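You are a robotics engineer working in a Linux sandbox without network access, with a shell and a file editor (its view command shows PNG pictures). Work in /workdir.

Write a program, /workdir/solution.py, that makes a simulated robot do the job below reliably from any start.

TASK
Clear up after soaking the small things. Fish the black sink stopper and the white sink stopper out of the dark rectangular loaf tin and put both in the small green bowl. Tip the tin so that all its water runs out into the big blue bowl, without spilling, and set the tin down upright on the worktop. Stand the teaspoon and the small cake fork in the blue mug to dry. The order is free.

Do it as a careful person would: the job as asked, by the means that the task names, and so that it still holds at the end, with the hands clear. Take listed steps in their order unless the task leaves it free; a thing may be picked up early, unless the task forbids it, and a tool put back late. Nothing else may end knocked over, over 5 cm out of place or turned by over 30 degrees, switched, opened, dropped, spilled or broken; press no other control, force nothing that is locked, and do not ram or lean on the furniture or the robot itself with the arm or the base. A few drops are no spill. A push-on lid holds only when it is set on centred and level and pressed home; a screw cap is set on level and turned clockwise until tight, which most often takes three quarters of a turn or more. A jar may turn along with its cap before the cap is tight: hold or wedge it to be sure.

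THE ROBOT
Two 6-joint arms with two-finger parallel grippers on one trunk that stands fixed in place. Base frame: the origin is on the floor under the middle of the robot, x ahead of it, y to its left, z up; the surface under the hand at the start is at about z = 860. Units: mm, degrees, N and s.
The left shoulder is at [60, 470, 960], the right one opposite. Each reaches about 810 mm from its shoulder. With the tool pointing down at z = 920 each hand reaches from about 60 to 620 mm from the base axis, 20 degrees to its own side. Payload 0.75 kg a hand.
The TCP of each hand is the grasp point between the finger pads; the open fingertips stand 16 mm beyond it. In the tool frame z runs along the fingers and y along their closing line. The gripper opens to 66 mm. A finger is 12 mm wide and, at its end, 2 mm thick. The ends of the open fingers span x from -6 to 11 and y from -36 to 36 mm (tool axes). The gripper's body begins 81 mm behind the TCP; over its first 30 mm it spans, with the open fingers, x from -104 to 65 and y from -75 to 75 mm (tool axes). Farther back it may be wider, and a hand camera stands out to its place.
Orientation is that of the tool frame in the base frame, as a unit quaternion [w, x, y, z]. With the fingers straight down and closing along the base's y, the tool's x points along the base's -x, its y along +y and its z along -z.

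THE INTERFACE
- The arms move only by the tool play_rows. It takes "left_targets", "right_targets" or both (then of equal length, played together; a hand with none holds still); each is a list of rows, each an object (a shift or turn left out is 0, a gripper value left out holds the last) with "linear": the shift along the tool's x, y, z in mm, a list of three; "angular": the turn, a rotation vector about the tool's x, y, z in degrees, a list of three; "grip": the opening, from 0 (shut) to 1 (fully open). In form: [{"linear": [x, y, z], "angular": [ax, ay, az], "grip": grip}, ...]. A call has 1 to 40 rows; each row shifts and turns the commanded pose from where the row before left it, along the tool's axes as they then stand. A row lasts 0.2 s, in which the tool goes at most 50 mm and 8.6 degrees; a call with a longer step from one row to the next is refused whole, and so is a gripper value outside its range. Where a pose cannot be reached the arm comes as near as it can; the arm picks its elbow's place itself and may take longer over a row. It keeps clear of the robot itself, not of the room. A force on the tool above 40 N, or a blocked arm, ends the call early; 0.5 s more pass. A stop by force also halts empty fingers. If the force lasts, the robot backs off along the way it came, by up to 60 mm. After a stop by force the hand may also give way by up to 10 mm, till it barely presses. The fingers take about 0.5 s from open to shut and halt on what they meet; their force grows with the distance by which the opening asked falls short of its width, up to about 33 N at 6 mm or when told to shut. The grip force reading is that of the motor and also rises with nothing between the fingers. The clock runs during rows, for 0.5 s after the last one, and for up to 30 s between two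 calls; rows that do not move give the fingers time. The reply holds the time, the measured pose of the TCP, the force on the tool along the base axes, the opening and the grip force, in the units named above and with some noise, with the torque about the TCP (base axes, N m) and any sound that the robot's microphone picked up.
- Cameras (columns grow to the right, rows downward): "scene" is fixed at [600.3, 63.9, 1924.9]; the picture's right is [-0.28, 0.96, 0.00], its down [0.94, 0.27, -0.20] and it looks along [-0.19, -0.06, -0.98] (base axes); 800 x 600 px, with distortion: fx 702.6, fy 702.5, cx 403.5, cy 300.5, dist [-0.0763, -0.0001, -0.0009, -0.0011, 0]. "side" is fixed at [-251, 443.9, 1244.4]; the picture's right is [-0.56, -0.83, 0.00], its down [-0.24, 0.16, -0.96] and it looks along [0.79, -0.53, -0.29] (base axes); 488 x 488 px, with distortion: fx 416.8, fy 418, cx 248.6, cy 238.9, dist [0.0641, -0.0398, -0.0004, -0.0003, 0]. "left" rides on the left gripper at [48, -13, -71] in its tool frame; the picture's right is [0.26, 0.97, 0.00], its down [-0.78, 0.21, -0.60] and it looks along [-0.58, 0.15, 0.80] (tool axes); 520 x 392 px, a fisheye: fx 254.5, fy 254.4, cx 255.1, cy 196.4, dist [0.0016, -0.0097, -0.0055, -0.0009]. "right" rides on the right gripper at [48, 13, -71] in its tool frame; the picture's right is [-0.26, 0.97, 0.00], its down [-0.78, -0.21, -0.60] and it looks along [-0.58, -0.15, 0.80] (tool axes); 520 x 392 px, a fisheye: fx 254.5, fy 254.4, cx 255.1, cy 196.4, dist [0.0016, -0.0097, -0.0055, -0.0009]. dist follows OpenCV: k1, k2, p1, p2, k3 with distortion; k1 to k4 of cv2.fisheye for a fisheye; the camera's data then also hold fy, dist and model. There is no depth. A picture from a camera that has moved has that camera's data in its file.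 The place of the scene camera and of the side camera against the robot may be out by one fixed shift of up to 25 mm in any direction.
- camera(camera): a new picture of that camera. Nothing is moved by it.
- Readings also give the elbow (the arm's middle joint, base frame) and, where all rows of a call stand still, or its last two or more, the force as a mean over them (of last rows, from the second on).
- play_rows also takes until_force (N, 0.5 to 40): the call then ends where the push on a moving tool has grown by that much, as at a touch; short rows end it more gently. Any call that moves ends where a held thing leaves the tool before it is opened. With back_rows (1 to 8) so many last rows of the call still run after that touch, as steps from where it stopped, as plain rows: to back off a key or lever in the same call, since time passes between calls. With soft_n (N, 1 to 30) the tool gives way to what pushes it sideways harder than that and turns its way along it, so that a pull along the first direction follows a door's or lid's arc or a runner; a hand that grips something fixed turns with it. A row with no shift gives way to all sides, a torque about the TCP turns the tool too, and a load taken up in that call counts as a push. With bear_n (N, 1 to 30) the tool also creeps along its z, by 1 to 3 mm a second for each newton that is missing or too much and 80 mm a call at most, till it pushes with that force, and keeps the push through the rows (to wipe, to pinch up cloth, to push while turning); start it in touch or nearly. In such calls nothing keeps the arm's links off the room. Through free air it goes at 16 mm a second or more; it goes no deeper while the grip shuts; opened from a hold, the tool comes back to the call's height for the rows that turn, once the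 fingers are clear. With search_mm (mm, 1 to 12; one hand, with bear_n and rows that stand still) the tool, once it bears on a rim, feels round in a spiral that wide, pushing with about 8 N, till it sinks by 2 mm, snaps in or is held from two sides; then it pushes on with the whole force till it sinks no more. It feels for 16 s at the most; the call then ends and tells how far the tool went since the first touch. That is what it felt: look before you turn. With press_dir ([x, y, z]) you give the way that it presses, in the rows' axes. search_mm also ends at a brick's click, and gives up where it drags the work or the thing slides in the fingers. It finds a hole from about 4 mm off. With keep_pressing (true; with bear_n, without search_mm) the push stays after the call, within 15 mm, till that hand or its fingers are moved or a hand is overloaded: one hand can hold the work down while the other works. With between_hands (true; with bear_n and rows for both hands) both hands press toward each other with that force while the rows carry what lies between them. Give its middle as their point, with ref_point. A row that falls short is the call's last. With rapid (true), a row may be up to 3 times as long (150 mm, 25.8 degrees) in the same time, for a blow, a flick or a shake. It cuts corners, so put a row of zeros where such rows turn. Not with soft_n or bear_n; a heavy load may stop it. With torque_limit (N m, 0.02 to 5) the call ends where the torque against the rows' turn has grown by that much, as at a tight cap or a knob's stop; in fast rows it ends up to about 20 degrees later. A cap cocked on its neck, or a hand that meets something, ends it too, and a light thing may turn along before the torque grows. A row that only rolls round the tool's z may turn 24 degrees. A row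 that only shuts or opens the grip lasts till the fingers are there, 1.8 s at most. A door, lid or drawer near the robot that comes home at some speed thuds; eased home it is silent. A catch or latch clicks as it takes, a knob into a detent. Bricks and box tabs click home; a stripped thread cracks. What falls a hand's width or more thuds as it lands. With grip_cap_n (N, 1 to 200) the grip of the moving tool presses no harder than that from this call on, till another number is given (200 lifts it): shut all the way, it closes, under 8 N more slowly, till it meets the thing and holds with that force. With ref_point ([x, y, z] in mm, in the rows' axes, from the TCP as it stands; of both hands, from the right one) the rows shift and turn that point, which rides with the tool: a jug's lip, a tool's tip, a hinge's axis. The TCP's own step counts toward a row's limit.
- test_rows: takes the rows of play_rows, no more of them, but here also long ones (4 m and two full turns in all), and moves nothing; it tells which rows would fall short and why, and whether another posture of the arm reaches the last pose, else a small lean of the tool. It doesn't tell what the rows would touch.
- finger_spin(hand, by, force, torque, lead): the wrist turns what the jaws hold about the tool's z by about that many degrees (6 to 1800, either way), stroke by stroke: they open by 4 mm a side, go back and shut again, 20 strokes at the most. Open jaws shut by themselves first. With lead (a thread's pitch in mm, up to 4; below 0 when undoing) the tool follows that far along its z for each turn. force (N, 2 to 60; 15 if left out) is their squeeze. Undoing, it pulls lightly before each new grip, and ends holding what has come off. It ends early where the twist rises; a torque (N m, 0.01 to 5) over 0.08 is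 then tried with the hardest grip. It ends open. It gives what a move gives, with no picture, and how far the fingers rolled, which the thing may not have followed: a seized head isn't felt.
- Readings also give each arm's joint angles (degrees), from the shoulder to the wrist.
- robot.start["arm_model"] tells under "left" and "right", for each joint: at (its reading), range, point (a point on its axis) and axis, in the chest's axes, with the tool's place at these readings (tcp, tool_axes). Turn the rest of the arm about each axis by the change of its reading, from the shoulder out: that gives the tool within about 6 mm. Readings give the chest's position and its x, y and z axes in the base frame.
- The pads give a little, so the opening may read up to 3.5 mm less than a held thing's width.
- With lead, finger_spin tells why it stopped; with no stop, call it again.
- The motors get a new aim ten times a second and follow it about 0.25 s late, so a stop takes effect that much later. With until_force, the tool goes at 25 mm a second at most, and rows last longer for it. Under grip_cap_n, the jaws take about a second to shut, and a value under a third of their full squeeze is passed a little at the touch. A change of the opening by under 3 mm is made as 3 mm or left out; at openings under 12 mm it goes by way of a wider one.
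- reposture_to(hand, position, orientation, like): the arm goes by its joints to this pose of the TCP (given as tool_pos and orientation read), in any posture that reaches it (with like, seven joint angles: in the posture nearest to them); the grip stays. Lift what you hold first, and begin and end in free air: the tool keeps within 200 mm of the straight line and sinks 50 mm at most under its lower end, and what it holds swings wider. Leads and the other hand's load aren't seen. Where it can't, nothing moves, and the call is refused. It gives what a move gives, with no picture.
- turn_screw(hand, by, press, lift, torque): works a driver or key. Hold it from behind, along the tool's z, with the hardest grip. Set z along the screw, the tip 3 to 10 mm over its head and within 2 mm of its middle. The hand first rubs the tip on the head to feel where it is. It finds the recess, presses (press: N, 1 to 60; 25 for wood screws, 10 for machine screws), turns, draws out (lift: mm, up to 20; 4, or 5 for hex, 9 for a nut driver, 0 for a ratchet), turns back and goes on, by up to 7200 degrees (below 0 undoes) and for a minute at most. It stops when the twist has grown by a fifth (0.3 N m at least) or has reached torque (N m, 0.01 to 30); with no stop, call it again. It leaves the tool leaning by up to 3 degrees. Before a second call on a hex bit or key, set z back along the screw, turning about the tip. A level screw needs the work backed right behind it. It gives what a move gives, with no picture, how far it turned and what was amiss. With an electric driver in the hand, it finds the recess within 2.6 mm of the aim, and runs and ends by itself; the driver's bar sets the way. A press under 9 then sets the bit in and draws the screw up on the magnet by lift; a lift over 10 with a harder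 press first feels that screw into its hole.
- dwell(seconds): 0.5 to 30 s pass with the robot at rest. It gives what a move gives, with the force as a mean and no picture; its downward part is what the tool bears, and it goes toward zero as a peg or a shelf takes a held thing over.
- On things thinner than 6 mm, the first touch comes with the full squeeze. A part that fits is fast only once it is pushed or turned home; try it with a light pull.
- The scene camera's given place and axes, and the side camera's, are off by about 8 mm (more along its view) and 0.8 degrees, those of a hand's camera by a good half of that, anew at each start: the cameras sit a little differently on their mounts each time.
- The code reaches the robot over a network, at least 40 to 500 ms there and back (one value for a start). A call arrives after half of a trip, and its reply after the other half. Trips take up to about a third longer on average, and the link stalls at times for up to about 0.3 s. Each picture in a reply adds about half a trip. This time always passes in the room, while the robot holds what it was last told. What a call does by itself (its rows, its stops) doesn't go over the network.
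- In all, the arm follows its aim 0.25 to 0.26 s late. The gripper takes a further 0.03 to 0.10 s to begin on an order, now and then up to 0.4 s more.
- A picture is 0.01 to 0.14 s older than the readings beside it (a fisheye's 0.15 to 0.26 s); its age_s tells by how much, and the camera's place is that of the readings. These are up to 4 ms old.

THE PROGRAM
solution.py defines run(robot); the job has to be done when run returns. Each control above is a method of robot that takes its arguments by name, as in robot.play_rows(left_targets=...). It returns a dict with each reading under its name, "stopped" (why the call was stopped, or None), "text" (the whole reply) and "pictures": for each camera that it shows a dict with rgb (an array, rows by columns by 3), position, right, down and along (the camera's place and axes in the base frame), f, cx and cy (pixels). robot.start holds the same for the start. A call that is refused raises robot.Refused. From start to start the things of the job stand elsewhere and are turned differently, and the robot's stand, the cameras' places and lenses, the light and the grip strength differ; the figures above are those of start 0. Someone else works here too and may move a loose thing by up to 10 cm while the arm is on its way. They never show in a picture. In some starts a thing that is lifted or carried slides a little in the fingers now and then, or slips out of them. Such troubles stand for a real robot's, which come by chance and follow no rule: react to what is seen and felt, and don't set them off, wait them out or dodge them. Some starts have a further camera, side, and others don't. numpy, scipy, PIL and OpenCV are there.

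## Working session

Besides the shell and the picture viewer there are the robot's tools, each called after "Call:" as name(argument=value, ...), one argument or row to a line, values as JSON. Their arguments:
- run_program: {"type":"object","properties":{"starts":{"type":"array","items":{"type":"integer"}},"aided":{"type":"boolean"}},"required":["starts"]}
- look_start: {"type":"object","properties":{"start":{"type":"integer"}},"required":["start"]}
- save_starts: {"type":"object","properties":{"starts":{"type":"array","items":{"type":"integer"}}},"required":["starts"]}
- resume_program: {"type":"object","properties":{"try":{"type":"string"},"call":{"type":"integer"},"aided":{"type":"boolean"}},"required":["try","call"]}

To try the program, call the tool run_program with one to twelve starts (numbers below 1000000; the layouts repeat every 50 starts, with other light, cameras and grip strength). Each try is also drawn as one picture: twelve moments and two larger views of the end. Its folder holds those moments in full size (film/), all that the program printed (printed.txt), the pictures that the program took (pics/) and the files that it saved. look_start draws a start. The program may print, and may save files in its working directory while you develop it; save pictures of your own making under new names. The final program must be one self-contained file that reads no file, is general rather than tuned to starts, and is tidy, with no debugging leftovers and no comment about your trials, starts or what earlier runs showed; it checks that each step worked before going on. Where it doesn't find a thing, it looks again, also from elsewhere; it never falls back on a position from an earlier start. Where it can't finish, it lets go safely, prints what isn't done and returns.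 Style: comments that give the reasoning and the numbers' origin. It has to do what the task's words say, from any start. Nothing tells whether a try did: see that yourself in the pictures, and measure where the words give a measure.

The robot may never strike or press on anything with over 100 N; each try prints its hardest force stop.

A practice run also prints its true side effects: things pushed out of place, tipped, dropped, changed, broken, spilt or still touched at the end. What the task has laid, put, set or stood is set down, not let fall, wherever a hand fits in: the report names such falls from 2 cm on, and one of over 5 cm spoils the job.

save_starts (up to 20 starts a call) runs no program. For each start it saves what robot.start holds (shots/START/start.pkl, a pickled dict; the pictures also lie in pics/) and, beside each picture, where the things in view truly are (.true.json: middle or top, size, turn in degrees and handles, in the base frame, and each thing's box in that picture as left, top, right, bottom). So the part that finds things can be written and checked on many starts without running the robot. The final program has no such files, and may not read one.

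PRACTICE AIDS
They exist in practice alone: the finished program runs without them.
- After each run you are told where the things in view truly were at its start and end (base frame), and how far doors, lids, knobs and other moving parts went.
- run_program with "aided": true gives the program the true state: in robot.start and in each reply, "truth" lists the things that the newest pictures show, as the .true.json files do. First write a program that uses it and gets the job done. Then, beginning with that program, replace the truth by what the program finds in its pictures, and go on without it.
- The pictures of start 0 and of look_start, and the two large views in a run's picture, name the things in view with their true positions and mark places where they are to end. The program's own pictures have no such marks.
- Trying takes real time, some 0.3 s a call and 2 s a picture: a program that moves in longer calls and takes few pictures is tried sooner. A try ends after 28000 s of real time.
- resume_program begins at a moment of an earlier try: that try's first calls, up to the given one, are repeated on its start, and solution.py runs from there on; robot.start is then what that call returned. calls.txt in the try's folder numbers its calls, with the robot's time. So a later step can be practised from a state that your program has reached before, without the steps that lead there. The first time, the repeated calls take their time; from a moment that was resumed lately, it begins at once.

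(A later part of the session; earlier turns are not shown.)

```bash
cd /workdir; cat src/p01* src/p02* src/p03*
```

```text
"""Clear up after soaking: stoppers into the small bowl, water into the big one, cutlery into the mug.

Every thing is found by its outline. The arms read their poses a centimetre and some degrees off,
so each picture also corrects a model of the arms, and each approach is checked from close by.
Grips and paths are chosen as the cheapest of many, by the arm's strain and the room that is left.
After each chore the scene camera has to see its result; otherwise the chore is tried again.
"""

import contextlib
import copy
import itertools

import cv2
import numpy as np
from scipy.spatial.transform import Rotation

# ---------------------------------------------------------------------------------------------
# Poses: 4 x 4 matrices in mm and degrees. All helpers also take stacks of them.
# ---------------------------------------------------------------------------------------------


def shift(x=0.0, y=0.0, z=0.0):
    v = np.stack(np.broadcast_arrays(x, y, z), -1)
    pose = np.tile(np.eye(4), v.shape[:-1] + (1, 1))
    pose[..., :3, 3] = v
    return pose


def turn(x=0.0, y=0.0, z=0.0):
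    """The rotation with this rotation vector."""
    v = np.stack(np.broadcast_arrays(x, y, z), -1)
    pose = np.tile(np.eye(4), v.shape[:-1] + (1, 1))
    pose[..., :3, :3] = Rotation.from_rotvec(v.reshape(-1, 3), degrees=True).as_matrix().reshape(
        v.shape[:-1] + (3, 3))
    return pose


def placed(place):
    """The pose of a thing that stands at (x, y, yaw)."""
    return shift(place[0], place[1]) @ turn(z=place[2])


def inverse(pose):
    return np.linalg.inv(pose)


def origin(pose):
    return pose[..., :3, 3]


def moved_to(pose, point):
    """The same orientation at another place."""
    return shift(*np.moveaxis(point - origin(pose), -1, 0)) @ pose


def apply(pose, points):
    return points @ np.swapaxes(pose[..., :3, :3], -1, -2) + pose[..., None, :3, 3]


def rotation_vector(pose):
    return Rotation.from_matrix(pose[..., :3, :3]).as_rotvec(degrees=True)


def nudged(pose, change):
    """Shifted by change[:3] and turned about its own origin by change[3:], in the outer axes."""
    return moved_to(turn(*change[3:]) @ pose, origin(pose) + change[:3])


def difference(pose, other):
    """The change for which nudged(other, change) is pose."""
    return np.r_[origin(pose) - origin(other), rotation_vector(pose @ inverse(other))]


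def length(v):
    return np.linalg.norm(v, axis=-1)


def unit(v):
    return v / (length(v)[..., None] + 1e-12)


def bearing(v):
    return np.degrees(np.arctan2(v[..., 1], v[..., 0]))


def wrapped(angle):
    return (angle + 180.0) % 360.0 - 180.0


def pointing(heading, lean=0.0, roll=0.0):
    """Tool down, its fingers swung by lean toward heading. At roll 0 the camera looks that way."""
    return turn(z=heading) @ turn(y=180.0 - lean) @ turn(z=roll)


# ---------------------------------------------------------------------------------------------
# The arms' kinematics, in closed form from the figures in robot.start["arm_model"].
# ---------------------------------------------------------------------------------------------

SHOULDER = {"left": np.array([60.0, 470.0, 960.0]), "right": np.array([60.0, -470.0, 960.0])}
MIRROR = {"left": -1.0, "right": 1.0}
UPPER_ARM, FOREARM, HAND = 305.94, 300.0, 200.0
UPPER_ARM_CRANK = 11.31
# The joints' ranges, cut off short of where the elbow (at 11) and the wrist (at 0) are singular.
JOINT_LOW = np.array([-175.0, -104.0, 20.0, -175.0, 8.0, -175.0])
JOINT_HIGH = np.array([175.0, 70.0, 178.0, 175.0, 126.0, 175.0])


def links(side, q):
    """Elbow, wrist and tool pose at these joint angles."""
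    q, s = np.moveaxis(q, -1, 0), MIRROR[side]
    elbow = (shift(*SHOULDER[side]) @ turn(z=s * q[0]) @ turn(y=q[1] + UPPER_ARM_CRANK)
             @ shift(z=UPPER_ARM))
    wrist = elbow @ turn(y=q[2] - 90.0 - UPPER_ARM_CRANK) @ shift(x=FOREARM)
    tool = wrist @ turn(x=s * q[3]) @ turn(y=q[4] + 90.0) @ turn(z=s * q[5]) @ shift(z=HAND)
    return elbow, wrist, tool


def forward(side, q):
    return links(side, q)[2]


def joints_for(side, tool):
    """Joint angles (elbow up) for a tool pose. For one out of reach the elbow is straight."""
    s = MIRROR[side]
    wrist = origin(tool) - HAND * tool[..., :3, 2] - SHOULDER[side]
    span = length(wrist)
    d = np.clip(span, 50.0, UPPER_ARM + FOREARM - 1e-6)
    rise = np.degrees(np.arcsin(wrist[..., 2] / span))
    upper = np.degrees(np.arccos((UPPER_ARM**2 + d**2 - FOREARM**2) / (2 * UPPER_ARM * d)))
    slope = np.degrees(np.arccos((FOREARM**2 + d**2 - UPPER_ARM**2) / (2 * FOREARM * d))) - rise
    pitch = 90.0 - rise - upper - UPPER_ARM_CRANK
    w = turn(y=-slope) @ turn(z=-bearing(wrist)) @ tool
    q = [s * bearing(wrist), pitch, slope + 90.0 - pitch,
         s * np.degrees(np.arctan2(w[..., 1, 2], -w[..., 2, 2])),
         np.degrees(np.arccos(np.clip(w[..., 0, 2], -1, 1))),
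         s * np.degrees(np.arctan2(w[..., 0, 1], -w[..., 0, 0]))]
    return np.stack(q, -1)


# ---------------------------------------------------------------------------------------------
# The things: their sizes as measured, and the edges by which they are recognised.
# ---------------------------------------------------------------------------------------------

WORKTOP = 860.0
TIN_HALF = np.array([125.0, 65.0])  # over the flange
TIN_TOP, TIN_FLOOR = 930.0, 864.0
KNOB_TOP = 890.0
SMALL_BOWL_FLOOR = 871.0
MUG_FLOOR = 867.0
CUTLERY_HALF = 70.0
STOPPERS = ("black stopper", "white stopper")
CUTLERY = ("spoon", "fork")
# Where each thing belongs; of the tin, its water.
HOME = {**dict.fromkeys(STOPPERS, "small bowl"), "tin": "big bowl", **dict.fromkeys(CUTLERY, "mug")}
# Radius and top of the round vessels. The plate is only a landmark and an obstacle.
ROUND = {"big bowl": (124.0, 959.6), "small bowl": (74.0, 927.4), "mug": (38.6, 954.7),
         "plate": (100.2, 879.8)}
VESSELS = ("tin", *ROUND)
# The vessels as obstacles: the shape's offset along their x axis, half sizes and corner radius of
# its rim, its height, and how far the inner wall lies within the rim's outer edge, as a polynomial
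# of the share of the depth (None: solid). The mug's x axis points to its handle.
OBSTACLES = [("tin", 0, TIN_HALF - 17.6, 17.6, TIN_TOP, [12, 8]),
             ("big bowl", 0, 0, 124, 960, [75, 5, 4]),
             ("small bowl", 0, 0, 74, 928, [50, 5, 4]),
             ("mug", 0, 0, 40, 955, None),
             ("mug", 52, [15, 0], 9, 946, None),
             ("plate", 0, 0, 100, 884, None)]
BESIDE_TIN = OBSTACLES[1:]
STANDING_CUTLERY = [("mug", 0, 0, 56, 1000, None)]  # it may lean to any side
MUG_HANDLE = np.array([(55, 0, 940), (63, 0, 933), (67, 0, 920), (66, 0, 905)], float)


def edge(corners, spacing):
    """Points and tangents along a line whose left side, seen from above, is the brighter one."""
    corners = np.asarray(corners, float)
    run = np.r_[0.0, np.cumsum(length(np.diff(corners, axis=0)))]
    at = (np.arange(round(run[-1] / spacing)) + 0.5) * run[-1] / round(run[-1] / spacing)
    points = [np.stack([np.interp(at + d, run, c) for c in corners.T], -1) for d in (-0.5, 0.5)]
    return np.stack([(points[0] + points[1]) / 2, unit(points[1] - points[0])], 1)


def arc(radius, z, first=0.0, last=360.0, centre=(0.0, 0.0)):
    a = np.radians(np.linspace(first, last, 91))
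    return np.c_[centre[0] + radius * np.cos(a), centre[1] + radius * np.sin(a), z + 0 * a]


def tin_flange():
    x, y = TIN_HALF - 17.6  # the corners' radius
    corners = [arc(17.6, 928.5, 90 * k, 90 * k + 90, c)
               for k, c in enumerate([(x, y), (-x, y), (-x, -y), (x, -y)])]
    return np.concatenate(corners + [corners[0][:1]])


def mirrored(profile):
    """The closed outline of a piece of cutlery from (x, half width, z), head toward +x."""
    profile = np.array(profile, float)
    return np.concatenate([profile * [1, -1, 1], profile[::-1], profile[:1] * [1, -1, 1]])


SPOON_PROFILE = [(-70, 2.5, 864), (-66, 5, 865), (-45, 5, 868), (0, 3, 870), (22, 2.6, 869),
                 (26, 7, 868), (33, 12, 868), (46, 14.5, 868), (59, 12, 868), (67, 7, 868),
                 (70, 2, 868)]
FORK_PROFILE = [(-69, 3.5, 863), (-58, 6, 863), (-30, 5.2, 863), (22, 2.6, 863), (23, 10, 863),
                (37, 10, 863), (60, 8.5, 864), (69, 8, 865)]
OUTLINE = {name: edge(arc(radius, top), 5 + radius / 25) for name, (radius, top) in ROUND.items()}
OUTLINE.update({
    "tin": edge(tin_flange(), 8),
    "black stopper": np.r_[edge(arc(23.8, 870)[::-1], 5), edge(arc(7.5, KNOB_TOP - 1), 5)],
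    "white stopper": edge(arc(23.8, 870), 5),
    "spoon": edge(mirrored(SPOON_PROFILE), 4),
    "fork": edge(mirrored(FORK_PROFILE), 4),
})
# The turn after which a thing looks the same again.
PERIOD = {"tin": 180, "spoon": 360, "fork": 360}

# One finger's silhouette as the hand camera sees it: tool x, y beyond the pad, tool z.
FINGER_OUTLINE = np.array([
    (14.97, 16.7, -20), (12.61, 11.43, -8), (10.11, 6.61, 4), (7.87, 0.4, 16.54),
    (-1.87, 0, 15.46), (-6.17, 1.17, 4), (-11.17, 2.54, -10), (-16.69, 4.08, -25),
    (-22.67, 5.69, -42)])
# All that a finger may cover in its camera's picture, in the same terms.
FINGER_COVER = np.array([
    (10, -1, 19), (-4, -1, 18), (-28, 4, -52), (-28, 4, -70), (-20, 45, -70), (22, 45, -62),
    (23, 34, -42), (16, 17, -20), (10, -1, 19)], float)


def both_fingers(outline, opening):
    """The line on either finger, run so that the camera sees the room on its left."""
    line = outline + [0, opening / 2, 0]
    return line[::-1], line * [1, -1, 1]


def hand_balls(opening):
    """The hand as balls (x, y, z, radius) in its tool frame: either finger, and the rest."""
    finger = np.array([(3, 1, 13, 4), (2, 3, 3, 8), (1, 7, -15, 13), (-11, 16, -45, 13),
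                       (11, 16, -45, 13), (-12, 15, -62, 15), (12, 15, -62, 15)], float)
    finger[:, 1] += opening / 2
    # Within the box that the robot's description gives, the body is a cross: the fingers' rail,
    # 44 mm wide, and across it a bracket on one side and the camera on the other.
    rail = [(x, y, z, 9) for x in (-17, 17) for y in np.linspace(-70, 70, 9) for z in (-90, -102)]
    bracket = [(x, y, -96, 16) for x in (-89, -65, -40) for y in (-12, 12)]
    camera, wrist = [(48, -13, -76, 20), (48, 13, -76, 20)], [(0, 0, -150, 55), (0, 0, -200, 50)]
    return finger, finger * [1, -1, 1, 1], np.array(rail + bracket + camera + wrist, float)


# ---------------------------------------------------------------------------------------------
# Pictures
# ---------------------------------------------------------------------------------------------


def sample(image, pixels):
    pixels = pixels.astype(np.float32)
    return cv2.remap(image, pixels[..., 0], pixels[..., 1], cv2.INTER_LINEAR)


def edge_directions(image, faint):
    """The gradient as a unit vector, fading out below the slope `faint`: blind to brightness."""
    slope = np.dstack([cv2.Sobel(image, -1, 1, 0), cv2.Sobel(image, -1, 0, 1)]) / 8
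    return slope / np.sqrt((slope**2).sum(-1, keepdims=True) + faint**2)


def doubled(directions):
    """Directions and, beside them, the same at twice the angle, which a reversal leaves as it is."""
    x, y = directions[..., 0], directions[..., 1]
    return np.stack([x, y, x * x - y * y, 2 * x * y], -1)


class Picture:
    """One picture with its lens; `clear` marks the pixels that show the room."""

    def __init__(self, data):
        self.rgb = data["rgb"].astype(np.float32)
        axes = np.array([data["right"], data["down"], data["along"]]).T
        self.given = shift(*data["position"])
        self.given[:3, :3] = Rotation.from_matrix(axes).as_matrix()
        self.focal = np.array([data["f"], data.get("fy", data["f"])])
        self.centre = np.array([data["cx"], data["cy"]])
        self.dist = np.array(data.get("dist", [0.0] * 5))
        self.fisheye = data.get("model") == "fisheye"
        # Whiteness parts white rims from blue and green walls. Its root evens out the grain.
        white = (self.rgb.mean(-1) + self.rgb.min(-1)) / 2
        self.tone = cv2.GaussianBlur(np.sqrt(255 * white), (0, 0), 0.8)
        self.clear = np.zeros(white.shape, np.float32)
        self.clear[3:-3, 3:-3] = 1
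        if self.fisheye:  # the lens's image circle ends just beyond one focal length
            rows, columns = np.indices(white.shape)
            self.clear *= np.hypot(columns - self.centre[0], rows - self.centre[1]) < self.focal[0]

    def project(self, camera, points):
        x, y, z = np.moveaxis(apply(inverse(camera), points), -1, 0)
        k = self.dist
        if self.fisheye:
            r = np.hypot(x, y) + 1e-9
            t = np.minimum(np.arctan2(r, z), 1.45)
            gain = t * np.polyval([*k[3::-1], 1], t * t) / r
            return np.stack([x * gain, y * gain], -1) * self.focal + self.centre
        x, y = x / np.maximum(z, 1), y / np.maximum(z, 1)
        r2 = np.minimum(x * x + y * y, 2.0)
        gain = np.polyval([k[4], k[1], k[0], 1], r2)
        return np.stack([x * gain + 2 * k[2] * x * y + k[3] * (r2 + 2 * x * x),
                         y * gain + k[2] * (r2 + 2 * y * y) + 2 * k[3] * x * y],
                        -1) * self.focal + self.centre

    def hide(self, pixels):
        """Take this polygon as covered, and 4 pixels around it."""
        polygon = [np.round(pixels).astype(np.int32)]
        cv2.polylines(self.clear, polygon, True, 0, 8)
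        cv2.fillPoly(self.clear, polygon, 0)

    def hide_balls(self, camera, balls):
        """Take the hull of these balls (x, y, z, radius) as covered."""
        around = np.r_[np.eye(3), -np.eye(3), unit(np.array(list(itertools.product([-1, 1], repeat=3))))]
        points = (balls[:, None, :3] + balls[:, None, 3:] * around).reshape(-1, 3)
        self.hide(cv2.convexHull(self.project(camera, points).astype(np.float32)))

    def shows(self, pixels):
        return sample(self.clear, pixels[None])[0] > 0.99

    def edges(self, pixels, toward_bright, reach):
        """Offset and strength (0 to 1) of the best rising edge within `reach` of each pixel."""
        at = np.arange(-reach - 1.5, reach + 1.6, 0.5)
        tones = sample(self.tone, pixels[:, None] + toward_bright[:, None] * at[:, None])
        slope, at = (tones[:, 4:] - tones[:, :-4]) / 2, at[2:-2]
        peak = (slope[:, 1:-1] >= slope[:, :-2]) & (slope[:, 1:-1] > slope[:, 2:])
        best = np.argmax(slope[:, 1:-1] * peak * np.exp(-0.5 * (at[1:-1] / reach)**2), 1)
        i = np.arange(len(best))
        before, top, after = slope[i, best], slope[i, best + 1], slope[i, best + 2]
        offset = at[best + 1] + 0.25 * (before - after) / np.minimum(before - 2 * top + after, -1e-6)
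        valid = peak[i, best] & self.shows(pixels)
        # Grain makes slopes of about 1 tone a pixel; from 4 on an edge counts in full.
        return np.where(valid, offset, 0), valid * np.clip((top - 0.8) / 3.2, 0, 1)

    def unlikeness(self, camera, name, place):
        """What is taken off a match for colours beside its outline that the thing wouldn't show."""
        if name not in ("tin", *CUTLERY):
            return 0.0
        points, tangents = OUTLINE[name].swapaxes(0, 1)
        line = points + (-15 if name == "tin" else 7) * apply(turn(z=-90), tangents)
        pixels = self.project(camera, apply(placed(place), line))
        colours = sample(cv2.GaussianBlur(np.sqrt(255 * self.rgb), (0, 0), 1), pixels[None])[0]
        colours = np.array(sorted(colours[self.shows(pixels)], key=sum))
        if len(colours) < 10:
            return 1.0
        if name == "tin":  # inside it has half the tone of white things, unlike a strip of tiled floor
            return float(np.median(colours) > 0.65 * np.percentile(self.tone, 98))
        # Cutlery has bare worktop all round, unlike a sponge's edge or a brush's handle. The wood's
        # grain and shadows stay within 18 tones.
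        worktop = np.median(colours[:len(colours) // 2], 0)
        return np.mean(np.abs(colours - worktop).max(-1) > 18) / 2

    def search(self, camera, name, low, high, pull=0.0):
        """The best matches (score, x, y, yaw) of a thing's outline between these corners.

        The picture is laid flat on the outline's plane. The score is the mean agreement of the
        edge directions, 1 at the most. A rim that stands before something brighter counts as 0,
        and what is covered counts against it from a third on. Each mm away from the middle costs
        `pull`, which decides where an outline could slide.
        """
        cell = 2.0
        points, tangents = OUTLINE[name][:, 0], OUTLINE[name][:, 1]
        level = np.median(points[:, 2])
        half = int(length(points[:, :2]).max() / cell) + 4
        xs, ys = (np.arange(a - half * cell, b + half * cell, cell) for a, b in zip(low, high))
        pixels = self.project(camera, np.stack(np.broadcast_arrays(xs, ys[:, None], level), -1))
        clear = (sample(self.clear, pixels) > 0.99).astype(np.float32)
        flat = cv2.GaussianBlur(sample(self.tone, pixels), (0, 0), 0.8)
        field = doubled(edge_directions(flat, 2.0)) * clear[..., None]
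        eye, middle = origin(camera), np.add(low, high) / 2
        best = np.full((2, len(ys) - 2 * half, len(xs) - 2 * half), -1.0)
        for yaw in np.arange(0, PERIOD.get(name, 1), 4.0):
            # Points above the plane are drawn where the camera sees them on it.
            spots = apply(turn(z=yaw), points)[:, :2]
            spots += (middle - eye[:2]) * (points[:, 2:] - level) / (eye[2] - level)
            column, row = np.clip(np.round(spots / cell).astype(int) + half, 0, 2 * half).T
            stencil = np.zeros((2 * half + 1, 2 * half + 1, 5), np.float32)
            normals = np.c_[doubled(apply(turn(z=yaw + 90), tangents)) / 2, np.ones(len(points))]
            np.add.at(stencil, (row, column), normals / len(points))
            match = cv2.matchTemplate(field, np.ascontiguousarray(stencil[..., :4]), cv2.TM_CCORR)
            share = cv2.matchTemplate(clear, np.ascontiguousarray(stencil[..., 4]), cv2.TM_CCORR)
            score = match / np.maximum(share, 0.67)
            best = np.where(score > best[0], [score, np.full_like(score, yaw)], best)
        xs, ys = np.meshgrid(xs[half:-half], ys[half:-half])
        score = best[0] - pull * np.hypot(xs - middle[0], ys - middle[1])
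        peaks = (score == cv2.dilate(score, np.ones((15, 15)))) & (score > 0.5)
        found = np.stack([score, xs, ys, best[1]], -1)[peaks]
        return found[np.argsort(-found[:, 0])][:8]
```

```bash
cd /workdir; cat src/p04* src/p05*
```

```text
# ---------------------------------------------------------------------------------------------
# What is known of the room. The cameras and the arms are each off by a centimetre and some
# degrees, so their errors are estimated along with the things' places, in one Kalman filter
# that is fed with the edges of the things, whose sizes and heights are known.
# ---------------------------------------------------------------------------------------------


class Estimate:
    """Mean and covariance of named groups of unknowns."""

    def __init__(self):
        self.slots, self.mean, self.cov = {}, np.zeros(0), np.zeros((0, 0))

    def __getitem__(self, name):
        return self.mean[self.slots[name]]

    def __contains__(self, name):
        return name in self.slots

    def fade(self, name, keep, spread):
        """Keep this share of a group's value and let it wander by `spread`."""
        i = self.slots[name]
        self.mean[i] *= keep
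        self.cov[i] *= keep
        self.cov[:, i] *= keep
        self.cov[i, i] += np.square(spread)

    def put(self, name, value, spread):
        """Set a group anew, unrelated to all the others."""
        if name not in self:
            self.slots[name] = len(self.mean) + np.arange(len(value))
            self.mean, self.cov = np.pad(self.mean, (0, len(value))), np.pad(self.cov, (0, len(value)))
        self.fade(name, 0, spread)
        self.mean[self.slots[name]] = value

    def at(self, mean):
        other = copy.copy(self)
        other.mean = mean
        return other

    def fitted(self, picture, draw, names, rough=True, faint=1.5):
        """The estimate after matching edges, and for each edge point whether it was found.

        draw(estimate) gives the pixels of the edge points and of a step along each edge. It
        depends on the groups in `names`. The unknowns u count standard deviations.
        """
        root = np.linalg.cholesky(self.cov)

        def outline(u):
            pixels, ahead = draw(self.at(self.mean + root @ u))
            return pixels, unit(ahead - pixels)[:, ::-1] * [1, -1]

        def slopes(u):
            mean = self.mean + root @ u
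            used = np.concatenate([self.slots[name] for name in names])
            here = draw(self.at(mean))[0]
            steps = [draw(self.at(mean + step))[0] - here for step in 0.01 * np.eye(len(mean))[used]]
            return np.stack(steps, -1) / 0.01 @ root[used]

        u = np.zeros(len(self.mean))
        if rough:
            # Edges are only caught from a few pixels off. So first try a grid, 3 pixels fine and
            # 3 deviations wide, along the three ways in which the drawing is most likely off.
            (pixels, normals), slope = outline(u), slopes(u)
            across = np.einsum("pi,piu->pu", normals, slope)
            _, spreads, ways = np.linalg.svd(across / np.sqrt(len(pixels)), full_matrices=False)
            steps = [np.linspace(-3, 3, 2 * min(int(s) + 1, 14) + 1) for s in spreads[:3]]
            grid = np.array(list(itertools.product(*steps)))
            tried = pixels + np.einsum("piw,gw->gpi", slope @ ways[:3].T, grid)
            field = edge_directions(cv2.GaussianBlur(picture.tone, (0, 0), 1.5), faint)
            agreement = (sample(field * picture.clear[..., None], tried) * normals).sum(-1)
            u = grid[np.argmax(agreement.clip(0).mean(-1) - 0.004 * (grid**2).sum(1))] @ ways[:3]

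        slope = slopes(u)
        for reach in (6, 4, 3, 2):
            pixels, normals = outline(u)
            offsets, strengths = picture.edges(pixels, normals, reach)
            across = np.einsum("pi,piu->pu", normals, slope)
            seen = offsets + across @ u
            for _ in range(4):
                # Cauchy weights drop stray edges. An edge point counts as good to 1 pixel, though
                # it scatters less, since its neighbours share its bias.
                misses = seen - across @ u
                weights = strengths / (1 + (3 * misses / reach)**2)
                information = np.eye(len(u)) + across.T @ (weights[:, None] * across)
                u = np.linalg.solve(information, across.T @ (weights * seen))
        result = copy.deepcopy(self)
        result.mean = self.mean + root @ u
        result.cov = root @ np.linalg.solve(information, root.T)
        return result, (np.abs(misses) < 1.5) & (strengths > 0.15)


LEAST_VIEW = 0.3  # the share of an outline that has to be in view to tell anything


class World:
    # What the joint offsets leave unexplained of a hand's pose (mm, degrees): flex and play.
    FLEX = np.array([1.5, 1.5, 1.5, 0.35, 0.35, 0.35])

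    def __init__(self, start):
        self.known = Estimate()
        self.mount, self.last_joints = {}, {}
        self.lying = set()  # the things that stand or lie where they were last seen
        # The spreads are those that the robot's description gives for its cameras and joints.
        self.known.put("scene", np.zeros(6), [16, 16, 18, 0.8, 0.8, 0.8])
        for side in SHOULDER:
            self.mount[side] = inverse(read_pose(start, side)) @ Picture(start["pictures"][side]).given
            self.last_joints[side] = joints_for(side, read_pose(start, side))
            self.known.put((side, "mount"), np.zeros(6), [5, 3, 5, 0.4, 0.4, 0.4])
            self.known.put((side, "joints"), np.zeros(6), [1.3, 1.3, 1.3, 4, 4, 4])
            self.known.put((side, "foot"), np.zeros(3), [2.5, 2.5, 2.5])
            self.known.put((side, "flex"), np.zeros(6), self.FLEX)

    def __getitem__(self, name):
        """A thing's pose on the worktop, at z = 0."""
        return placed(self.known[name])

    def true_tool(self, side, q, known=None):
        known = known or self.known
        tool = nudged(forward(side, q + known[side, "joints"]), known[side, "flex"])
        return shift(*known[side, "foot"]) @ tool

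    def read_joints(self, side, tool):
        """The joint readings at which the tool truly has this pose."""
        tool = nudged(shift(*-self.known[side, "foot"]) @ tool, -self.known[side, "flex"])
        return joints_for(side, tool) - self.known[side, "joints"]

    def arm_moved(self, side, q):
        """Flex that was seen in one posture says little of a posture 40 degrees away."""
        keep = np.exp(-length(q - self.last_joints[side]) / 40 - 0.02)
        self.known.fade((side, "flex"), keep, self.FLEX * np.sqrt(1 - keep**2))
        self.last_joints[side] = q

    def lens(self, side, known=None):
        """The hand camera's pose in its tool frame."""
        return nudged(self.mount[side], (known or self.known)[side, "mount"])

    def camera(self, name, picture, known=None):
        known = known or self.known
        if name not in SHOULDER:
            return nudged(picture.given, known[name])
        q = joints_for(name, picture.given @ inverse(self.mount[name]))
        return self.true_tool(name, q, known) @ self.lens(name, known)

    def fit_mount(self, side, picture, opening):
        """Learn how the camera sits on the hand from the fingers' silhouettes."""
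        edges = np.concatenate([edge(line, 3) for line in both_fingers(FINGER_OUTLINE, opening)])

        def draw(known):
            return picture.project(self.lens(side, known), np.cumsum(edges, 1).swapaxes(0, 1))

        # Against the wall the silhouette is far stronger than the edges within the fingers.
        known, found = self.known.fitted(picture, draw, [(side, "mount")], faint=15.0)
        if found.mean() > 0.6:
            self.known = known
        return found.mean()

    def in_view(self, camera, picture, name):
        """Which points of a thing's outline the picture should show."""
        eye, points = self.camera(camera, picture), apply(self[name], OUTLINE[name][:, 0])
        # From flatter than 17 degrees a rim can't be told from the wall below it.
        return picture.shows(picture.project(eye, points)) & (unit(origin(eye) - points)[:, 2] > 0.3)

    def fit_things(self, camera, picture, names, rough=True):
        """Learn from these things' edges in a picture. Tell for each what share of them was found.

        A thing that has been moved or is covered matches in few points. It is left out. If that
        goes for most of what is in view, the match as a whole is false and nothing is learnt.
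        """
        edges, shares = {}, {}
        for name in sorted(names):
            good = self.in_view(camera, picture, name)
            if good.mean() > LEAST_VIEW:
                edges[name] = np.cumsum(OUTLINE[name][good], 1).swapaxes(0, 1)

        def draw(trial):
            points = [apply(placed(trial[name]), edges[name]) for name in edges]
            return picture.project(self.camera(camera, picture, trial), np.concatenate(points, 1))

        own = [camera] if camera not in SHOULDER else [
            (camera, group) for group in ("mount", "joints", "foot", "flex")]
        in_view = sum(points.shape[1] for points in edges.values())
        while sum(points.shape[1] for points in edges.values()) > in_view / 2:
            result, found = self.known.fitted(picture, draw, own + list(edges), rough)
            parts = np.split(found, np.cumsum([e.shape[1] for e in edges.values()])[:-1])
            shares.update(zip(edges, map(np.mean, parts)))
            good = {name: edges[name] for name in edges if shares[name] > 0.5}
            if len(good) == len(edges):
                self.known = result
                return shares
            edges = good
        return {name: min(share, 0.5) for name, share in shares.items()}

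    def note(self, name, place):
        """Take a thing's place from a search. If that is as expected, what was known is kept."""
        place = np.array(place)
        self.lying.add(name)
        if name in self.known:
            off, period = place - self.known[name], PERIOD.get(name)
            off[2] = (off[2] + period / 2) % period - period / 2 if period else 0
            if length(off[:2]) < 5 and abs(off[2]) < 5:
                self.known.fade(name, 1, [2, 2, 1 if name in PERIOD else 0])
                return
            place[2] = self.known[name][2] + off[2]
        self.known.put(name, place, [100, 100, 10 if name in PERIOD else 0.01])

    def fit_mug_handle(self, camera, picture):
        """Turn the mug to where a narrow blue streak stands out from it."""
        turns = np.arange(0, 360, 5.0)
        points = apply(self["mug"] @ turn(z=turns), MUG_HANDLE)
        rgb = sample(picture.rgb, picture.project(self.camera(camera, picture), points))
        blue = ((rgb[..., 2] - rgb[..., 0]) / (rgb.sum(-1) + 30)).mean(-1)
        streak = blue - (np.roll(blue, 4) + np.roll(blue, -4)) / 2
        if streak.max() > 0.15:  # the handle makes 0.3, the mug's own wall under 0.1
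            self.known.mean[self.known.slots["mug"][2]] += turns[np.argmax(streak)]

    def gaps(self, points, shapes=OBSTACLES):
        """How far each point is from the nearest vessel's wall, inside or outside of it."""
        gap = np.full(points.shape[:-1], 1000.0)
        for name, offset, half, radius, top, narrowing in shapes:
            if name not in self.lying:
                continue
            local = apply(inverse(self[name] @ shift(offset)), points)
            beyond = np.abs(local[..., :2]) - half
            out = length(beyond.clip(0)) + beyond.max(-1).clip(None, 0) - radius
            above = local[..., 2] - top
            if narrowing is None:
                here = np.hypot(out.clip(0), above.clip(0)) + np.maximum(out, above).clip(None, 0)
            else:
                within = -out - np.polyval(narrowing, above.clip(None, 0) / (WORKTOP - top))
                here = np.hypot(np.where(out < 0, within.clip(0), out), above.clip(0))
                here = np.where((out < 0) & (above < 0), within, here)
            gap = np.minimum(gap, here)
        return gap


def read_pose(reply, side):
    pose = shift(*reply[side + "_tool_pos"])
    pose[:3, :3] = Rotation.from_quat(np.roll(reply[side + "_orientation"], -1)).as_matrix()
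    return pose


# ---------------------------------------------------------------------------------------------
# Moving an arm. Poses are true poses in the room; the World turns them into the arm's own terms.
# ---------------------------------------------------------------------------------------------

FULL_OPENING, EMPTY_OPENING = 66.0, 1.0
CLEAR_HEIGHT = 1010.0  # above the vessels and above cutlery that stands in the mug
EASY_SPAN = 560.0  # from shoulder to wrist, with the elbow still bent by 45 degrees
TOO_COSTLY = 100.0


class Setback(Exception):
    """A step did not work out; it may be tried again."""


class Stopped(Setback):
    """The arm was stopped by force."""


class Moved(Setback):
    """A thing is no longer where it was seen."""


class Lost(Setback):
    """No camera finds a thing."""


class Plan:
    """The cheapest of some options. `further` adds to an option's cost and is slow to reckon."""

    def __init__(self, options, costs, further=lambda option: 0.0):
        self.cost, self.option = TOO_COSTLY, None
        for i in np.argsort(costs):
            if costs[i] >= self.cost:
                break
            cost = costs[i] + further(options[i])
            if cost < self.cost:
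                self.cost, self.option = cost, options[i]

    def best(self, what):
        if self.option is None:
            raise Setback(f"there is no way to {what}")
        return self.option


def between(first, last, shares):
    change = difference(last, first)
    return np.array([nudged(first, change * share) for share in shares])


def shortage(margin, least, ample):
    """A cost: 0 for an ample margin, rising to 1 at the least one, and TOO_COSTLY below that."""
    return np.clip((ample - margin) / (ample - least), 0, None)**2 + TOO_COSTLY * (margin < least)


def choices(**values):
    """All combinations of these values, as one array for each."""
    return [a.ravel() for a in np.meshgrid(*values.values(), indexing="ij")]


def carried(pose, balls):
    return np.c_[apply(pose, balls[:, :3]), balls[:, 3]]


class Arm:
    def __init__(self, robot, world, side):
        self.robot, self.world, self.side = robot, world, side
        self.read(robot.start)
        self.command = self.q  # the joint angles that the next row starts from
        self.trim = np.zeros(6)  # what is added to them to make up for sag and friction
        self.load = np.zeros((0, 4))  # what is held, as balls in the tool frame
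        self.taken_at = None  # the tool's pose at which that was taken
        self.mishaps = []  # joint angles at which something went wrong

    def read(self, reply):
        self.q = joints_for(self.side, read_pose(reply, self.side))
        self.opening = reply[self.side + "_grip_width"]
        self.world.arm_moved(self.side, self.q)

    @property
    def tool(self):
        return self.world.true_tool(self.side, self.q)

    def play(self, joints, opening=None, rest=0):
        """Run through these joint angles, one set a row, and then rest for some rows."""
        joints = [self.command, *joints]
        joints += joints[-1:] * rest
        poses = forward(self.side, np.array(joints))
        rows = [{"linear": origin(step).tolist(), "angular": rotation_vector(step).tolist()}
                for step in inverse(poses[:-1]) @ poses[1:]]
        if opening is not None:
            rows[0]["grip"] = opening / FULL_OPENING
        for first in range(0, len(rows), 40):
            part = rows[first:first + 40]
            reply = self.robot.play_rows(**{self.side + "_targets": part})
            self.read(reply)
            self.command = joints[first + len(part)]
            if reply["stopped"]:  # the next row then starts from the measured pose
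                self.command, self.trim = self.q, np.zeros(6)
            if len(self.load) and self.opening < EMPTY_OPENING:
                self.load = self.load[:0]
                raise Setback(f"it has slipped out of the {self.side} hand")
            if reply["stopped"]:
                self.mishaps.append(self.q)
                raise Stopped(f"the {self.side} arm {reply['stopped']}")
            lag = difference(read_pose(reply, self.side), poses[first + len(part)])
            if length(lag[:3]) > 60 or length(lag[3:]) > 12:  # twice the sag under the full tin
                raise Setback(f"the {self.side} arm doesn't follow")

    def follow(self, joints, speed, spin, **options):
        """Run along finely spaced joint angles at up to speed mm/s and spin degrees/s."""
        joints = np.r_[[self.command], np.clip(joints + self.trim, JOINT_LOW, JOINT_HIGH)]
        poses = forward(self.side, joints)
        steps = inverse(poses[:-1]) @ poses[1:]
        spans = np.maximum(length(origin(steps)) / speed, length(rotation_vector(steps)) / spin)
        times = np.r_[0, np.cumsum(spans + 1e-6)]
        # Rows last 0.2 s. The first and last three are shorter, for a soft start and stop.
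        count = int(np.ceil(times[-1] / 0.2)) + 3
        pace = np.minimum(np.minimum(np.arange(count), np.arange(count)[::-1]) + 0.7, 3.7)
        moments = np.cumsum(pace) / pace.sum() * times[-1]
        self.play(np.stack([np.interp(moments, times, q) for q in joints.T], -1), **options)

    def lowest(self, poses):
        """The height of the lowest point of hand and load."""
        balls = np.concatenate([*hand_balls(self.opening), self.load])
        return (apply(poses, balls[:, :3])[..., 2] - balls[:, 3]).min(-1)

    def swing(self, pose, speed=200.0, spin=38.0, **options):
        """Go to a pose by turning each joint evenly, but without dipping down on the way."""
        self.trim = np.zeros(6)
        joints = np.linspace(self.command, self.world.read_joints(self.side, pose), 40)
        poses = self.world.true_tool(self.side, joints)
        lowest = self.lowest(poses)
        lift = (min(CLEAR_HEIGHT + 15, lowest[0], lowest[-1]) - lowest).clip(0)
        self.follow(self.world.read_joints(self.side, shift(z=lift) @ poses), speed, spin, **options)

    def glide(self, poses, speed=100.0, spin=25.0, **options):
        """Go in straight lines through one pose or several."""
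        poses = [self.world.true_tool(self.side, self.command - self.trim), *np.reshape(poses, (-1, 4, 4))]
        path = [between(a, b, np.linspace(0, 1, 13)) for a, b in zip(poses, poses[1:])]
        joints = np.r_[[self.command], self.world.read_joints(self.side, np.concatenate(path))]
        # A joint that would pass half a turn waits at the end of its range.
        self.follow(np.unwrap(joints, axis=0, period=360)[1:], speed, spin, **options)

    def retrim(self):
        """Aim beyond by as much as each joint now trails. That stays alike while it goes one way."""
        self.trim = np.clip(self.command - self.q, -6, 6)

    def above(self, pose, height):
        """A pose this much higher, and up to 80 mm nearer where the elbow would be nearly straight."""
        pose = shift(z=height) @ pose
        wrist = origin(pose) - HAND * pose[:3, 2] - SHOULDER[self.side]
        excess = length(wrist[:2]) - np.sqrt(max(EASY_SPAN**2 - wrist[2]**2, 0))
        return shift(*-np.clip(excess, 0, 80) * unit(wrist[:2])) @ pose

    def rise(self):
        """Go up till hand and load are above everything."""
        for _ in range(3):
            tool = self.tool
            missing = CLEAR_HEIGHT - self.lowest(tool)
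            if missing <= 0:
                return
            self.retrim()
            # On turning upward the joints trail the other way, which costs some 20 mm.
            self.glide([shift(z=max(missing - 30, 0)) @ tool, self.above(tool, missing + 30)])

    def touch_down(self, pose):
        """From just above, lower the fingertips onto the surface that they should meet at `pose`."""
        for depth in (4, 7, 10, 13):
            self.glide(shift(z=-depth) @ pose, speed=30)
            if origin(self.tool)[2] - origin(pose)[2] + depth > 3:
                break
        # Fingers that press would scrape as they shut. Friction keeps the arm down without it.
        self.play([self.q])
        self.trim = np.zeros(6)

    def lower(self, pose):
        """Lower the load till it stands, at `pose` or, if it has slid in the fingers, before that."""
        with contextlib.suppress(Stopped):
            for height in (95, 55, 35, 20, 7, -6):
                if height < origin(self.tool)[2] - origin(pose)[2]:
                    self.retrim()
                    self.glide(shift(z=height) @ pose, speed=25 + height / 2)
                    # In free air a sinking hand trails by 8 mm at the most.
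                    if np.diff(origin(forward(self.side, np.array([self.command, self.q])))[:, 2]) > 12:
                        return

    def grip(self, opening):
        self.play([], opening=opening, rest=2)

    def strain(self, poses):
        """What these poses cost: much near the end of a joint's range, or with a straight elbow.

        There the joints' friction alone reads as a force near the 40 N that stop the arm. Postures
        near a mishap cost more too, so that the next attempt is a different one.
        """
        q = self.world.read_joints(self.side, poses)
        return (shortage(np.minimum(q - JOINT_LOW, JOINT_HIGH - q).min(-1), 3, 25)
                + 3 * shortage(q[..., 2], 28, 68)
                + sum(2 * np.exp(-(length(q - mishap) / 12)**2) for mishap in self.mishaps))

    def crowding(self, poses, opening, shapes=OBSTACLES):
        """What these poses cost for bringing the hand near the vessels or the worktop."""
        *fingers, body = hand_balls(opening)
        fingers = np.concatenate(fingers)
        near = self.world.gaps(apply(poses, fingers[:, :3]), shapes) - fingers[:, 3]
        centres = apply(poses, body[:, :3])
        # Low clutter that isn't looked for stands up to 20 mm above the worktop.
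        far = np.minimum(self.world.gaps(centres, shapes), centres[..., 2] - WORKTOP - 20) - body[:, 3]
        return 2 * shortage(near.min(-1), 0, 12) + 4 * shortage(far.min(-1), 0, 28)

    def parts(self):
        """The arm's links, hand and load as groups of balls in the room."""
        elbow, wrist, _ = links(self.side, self.q + self.world.known[self.side, "joints"])
        joints = np.c_[[SHOULDER[self.side], origin(elbow), origin(wrist)], [70, 60, 55]]
        return [joints[:2], joints[1:], *(carried(self.tool, balls) for balls in hand_balls(self.opening))]
```

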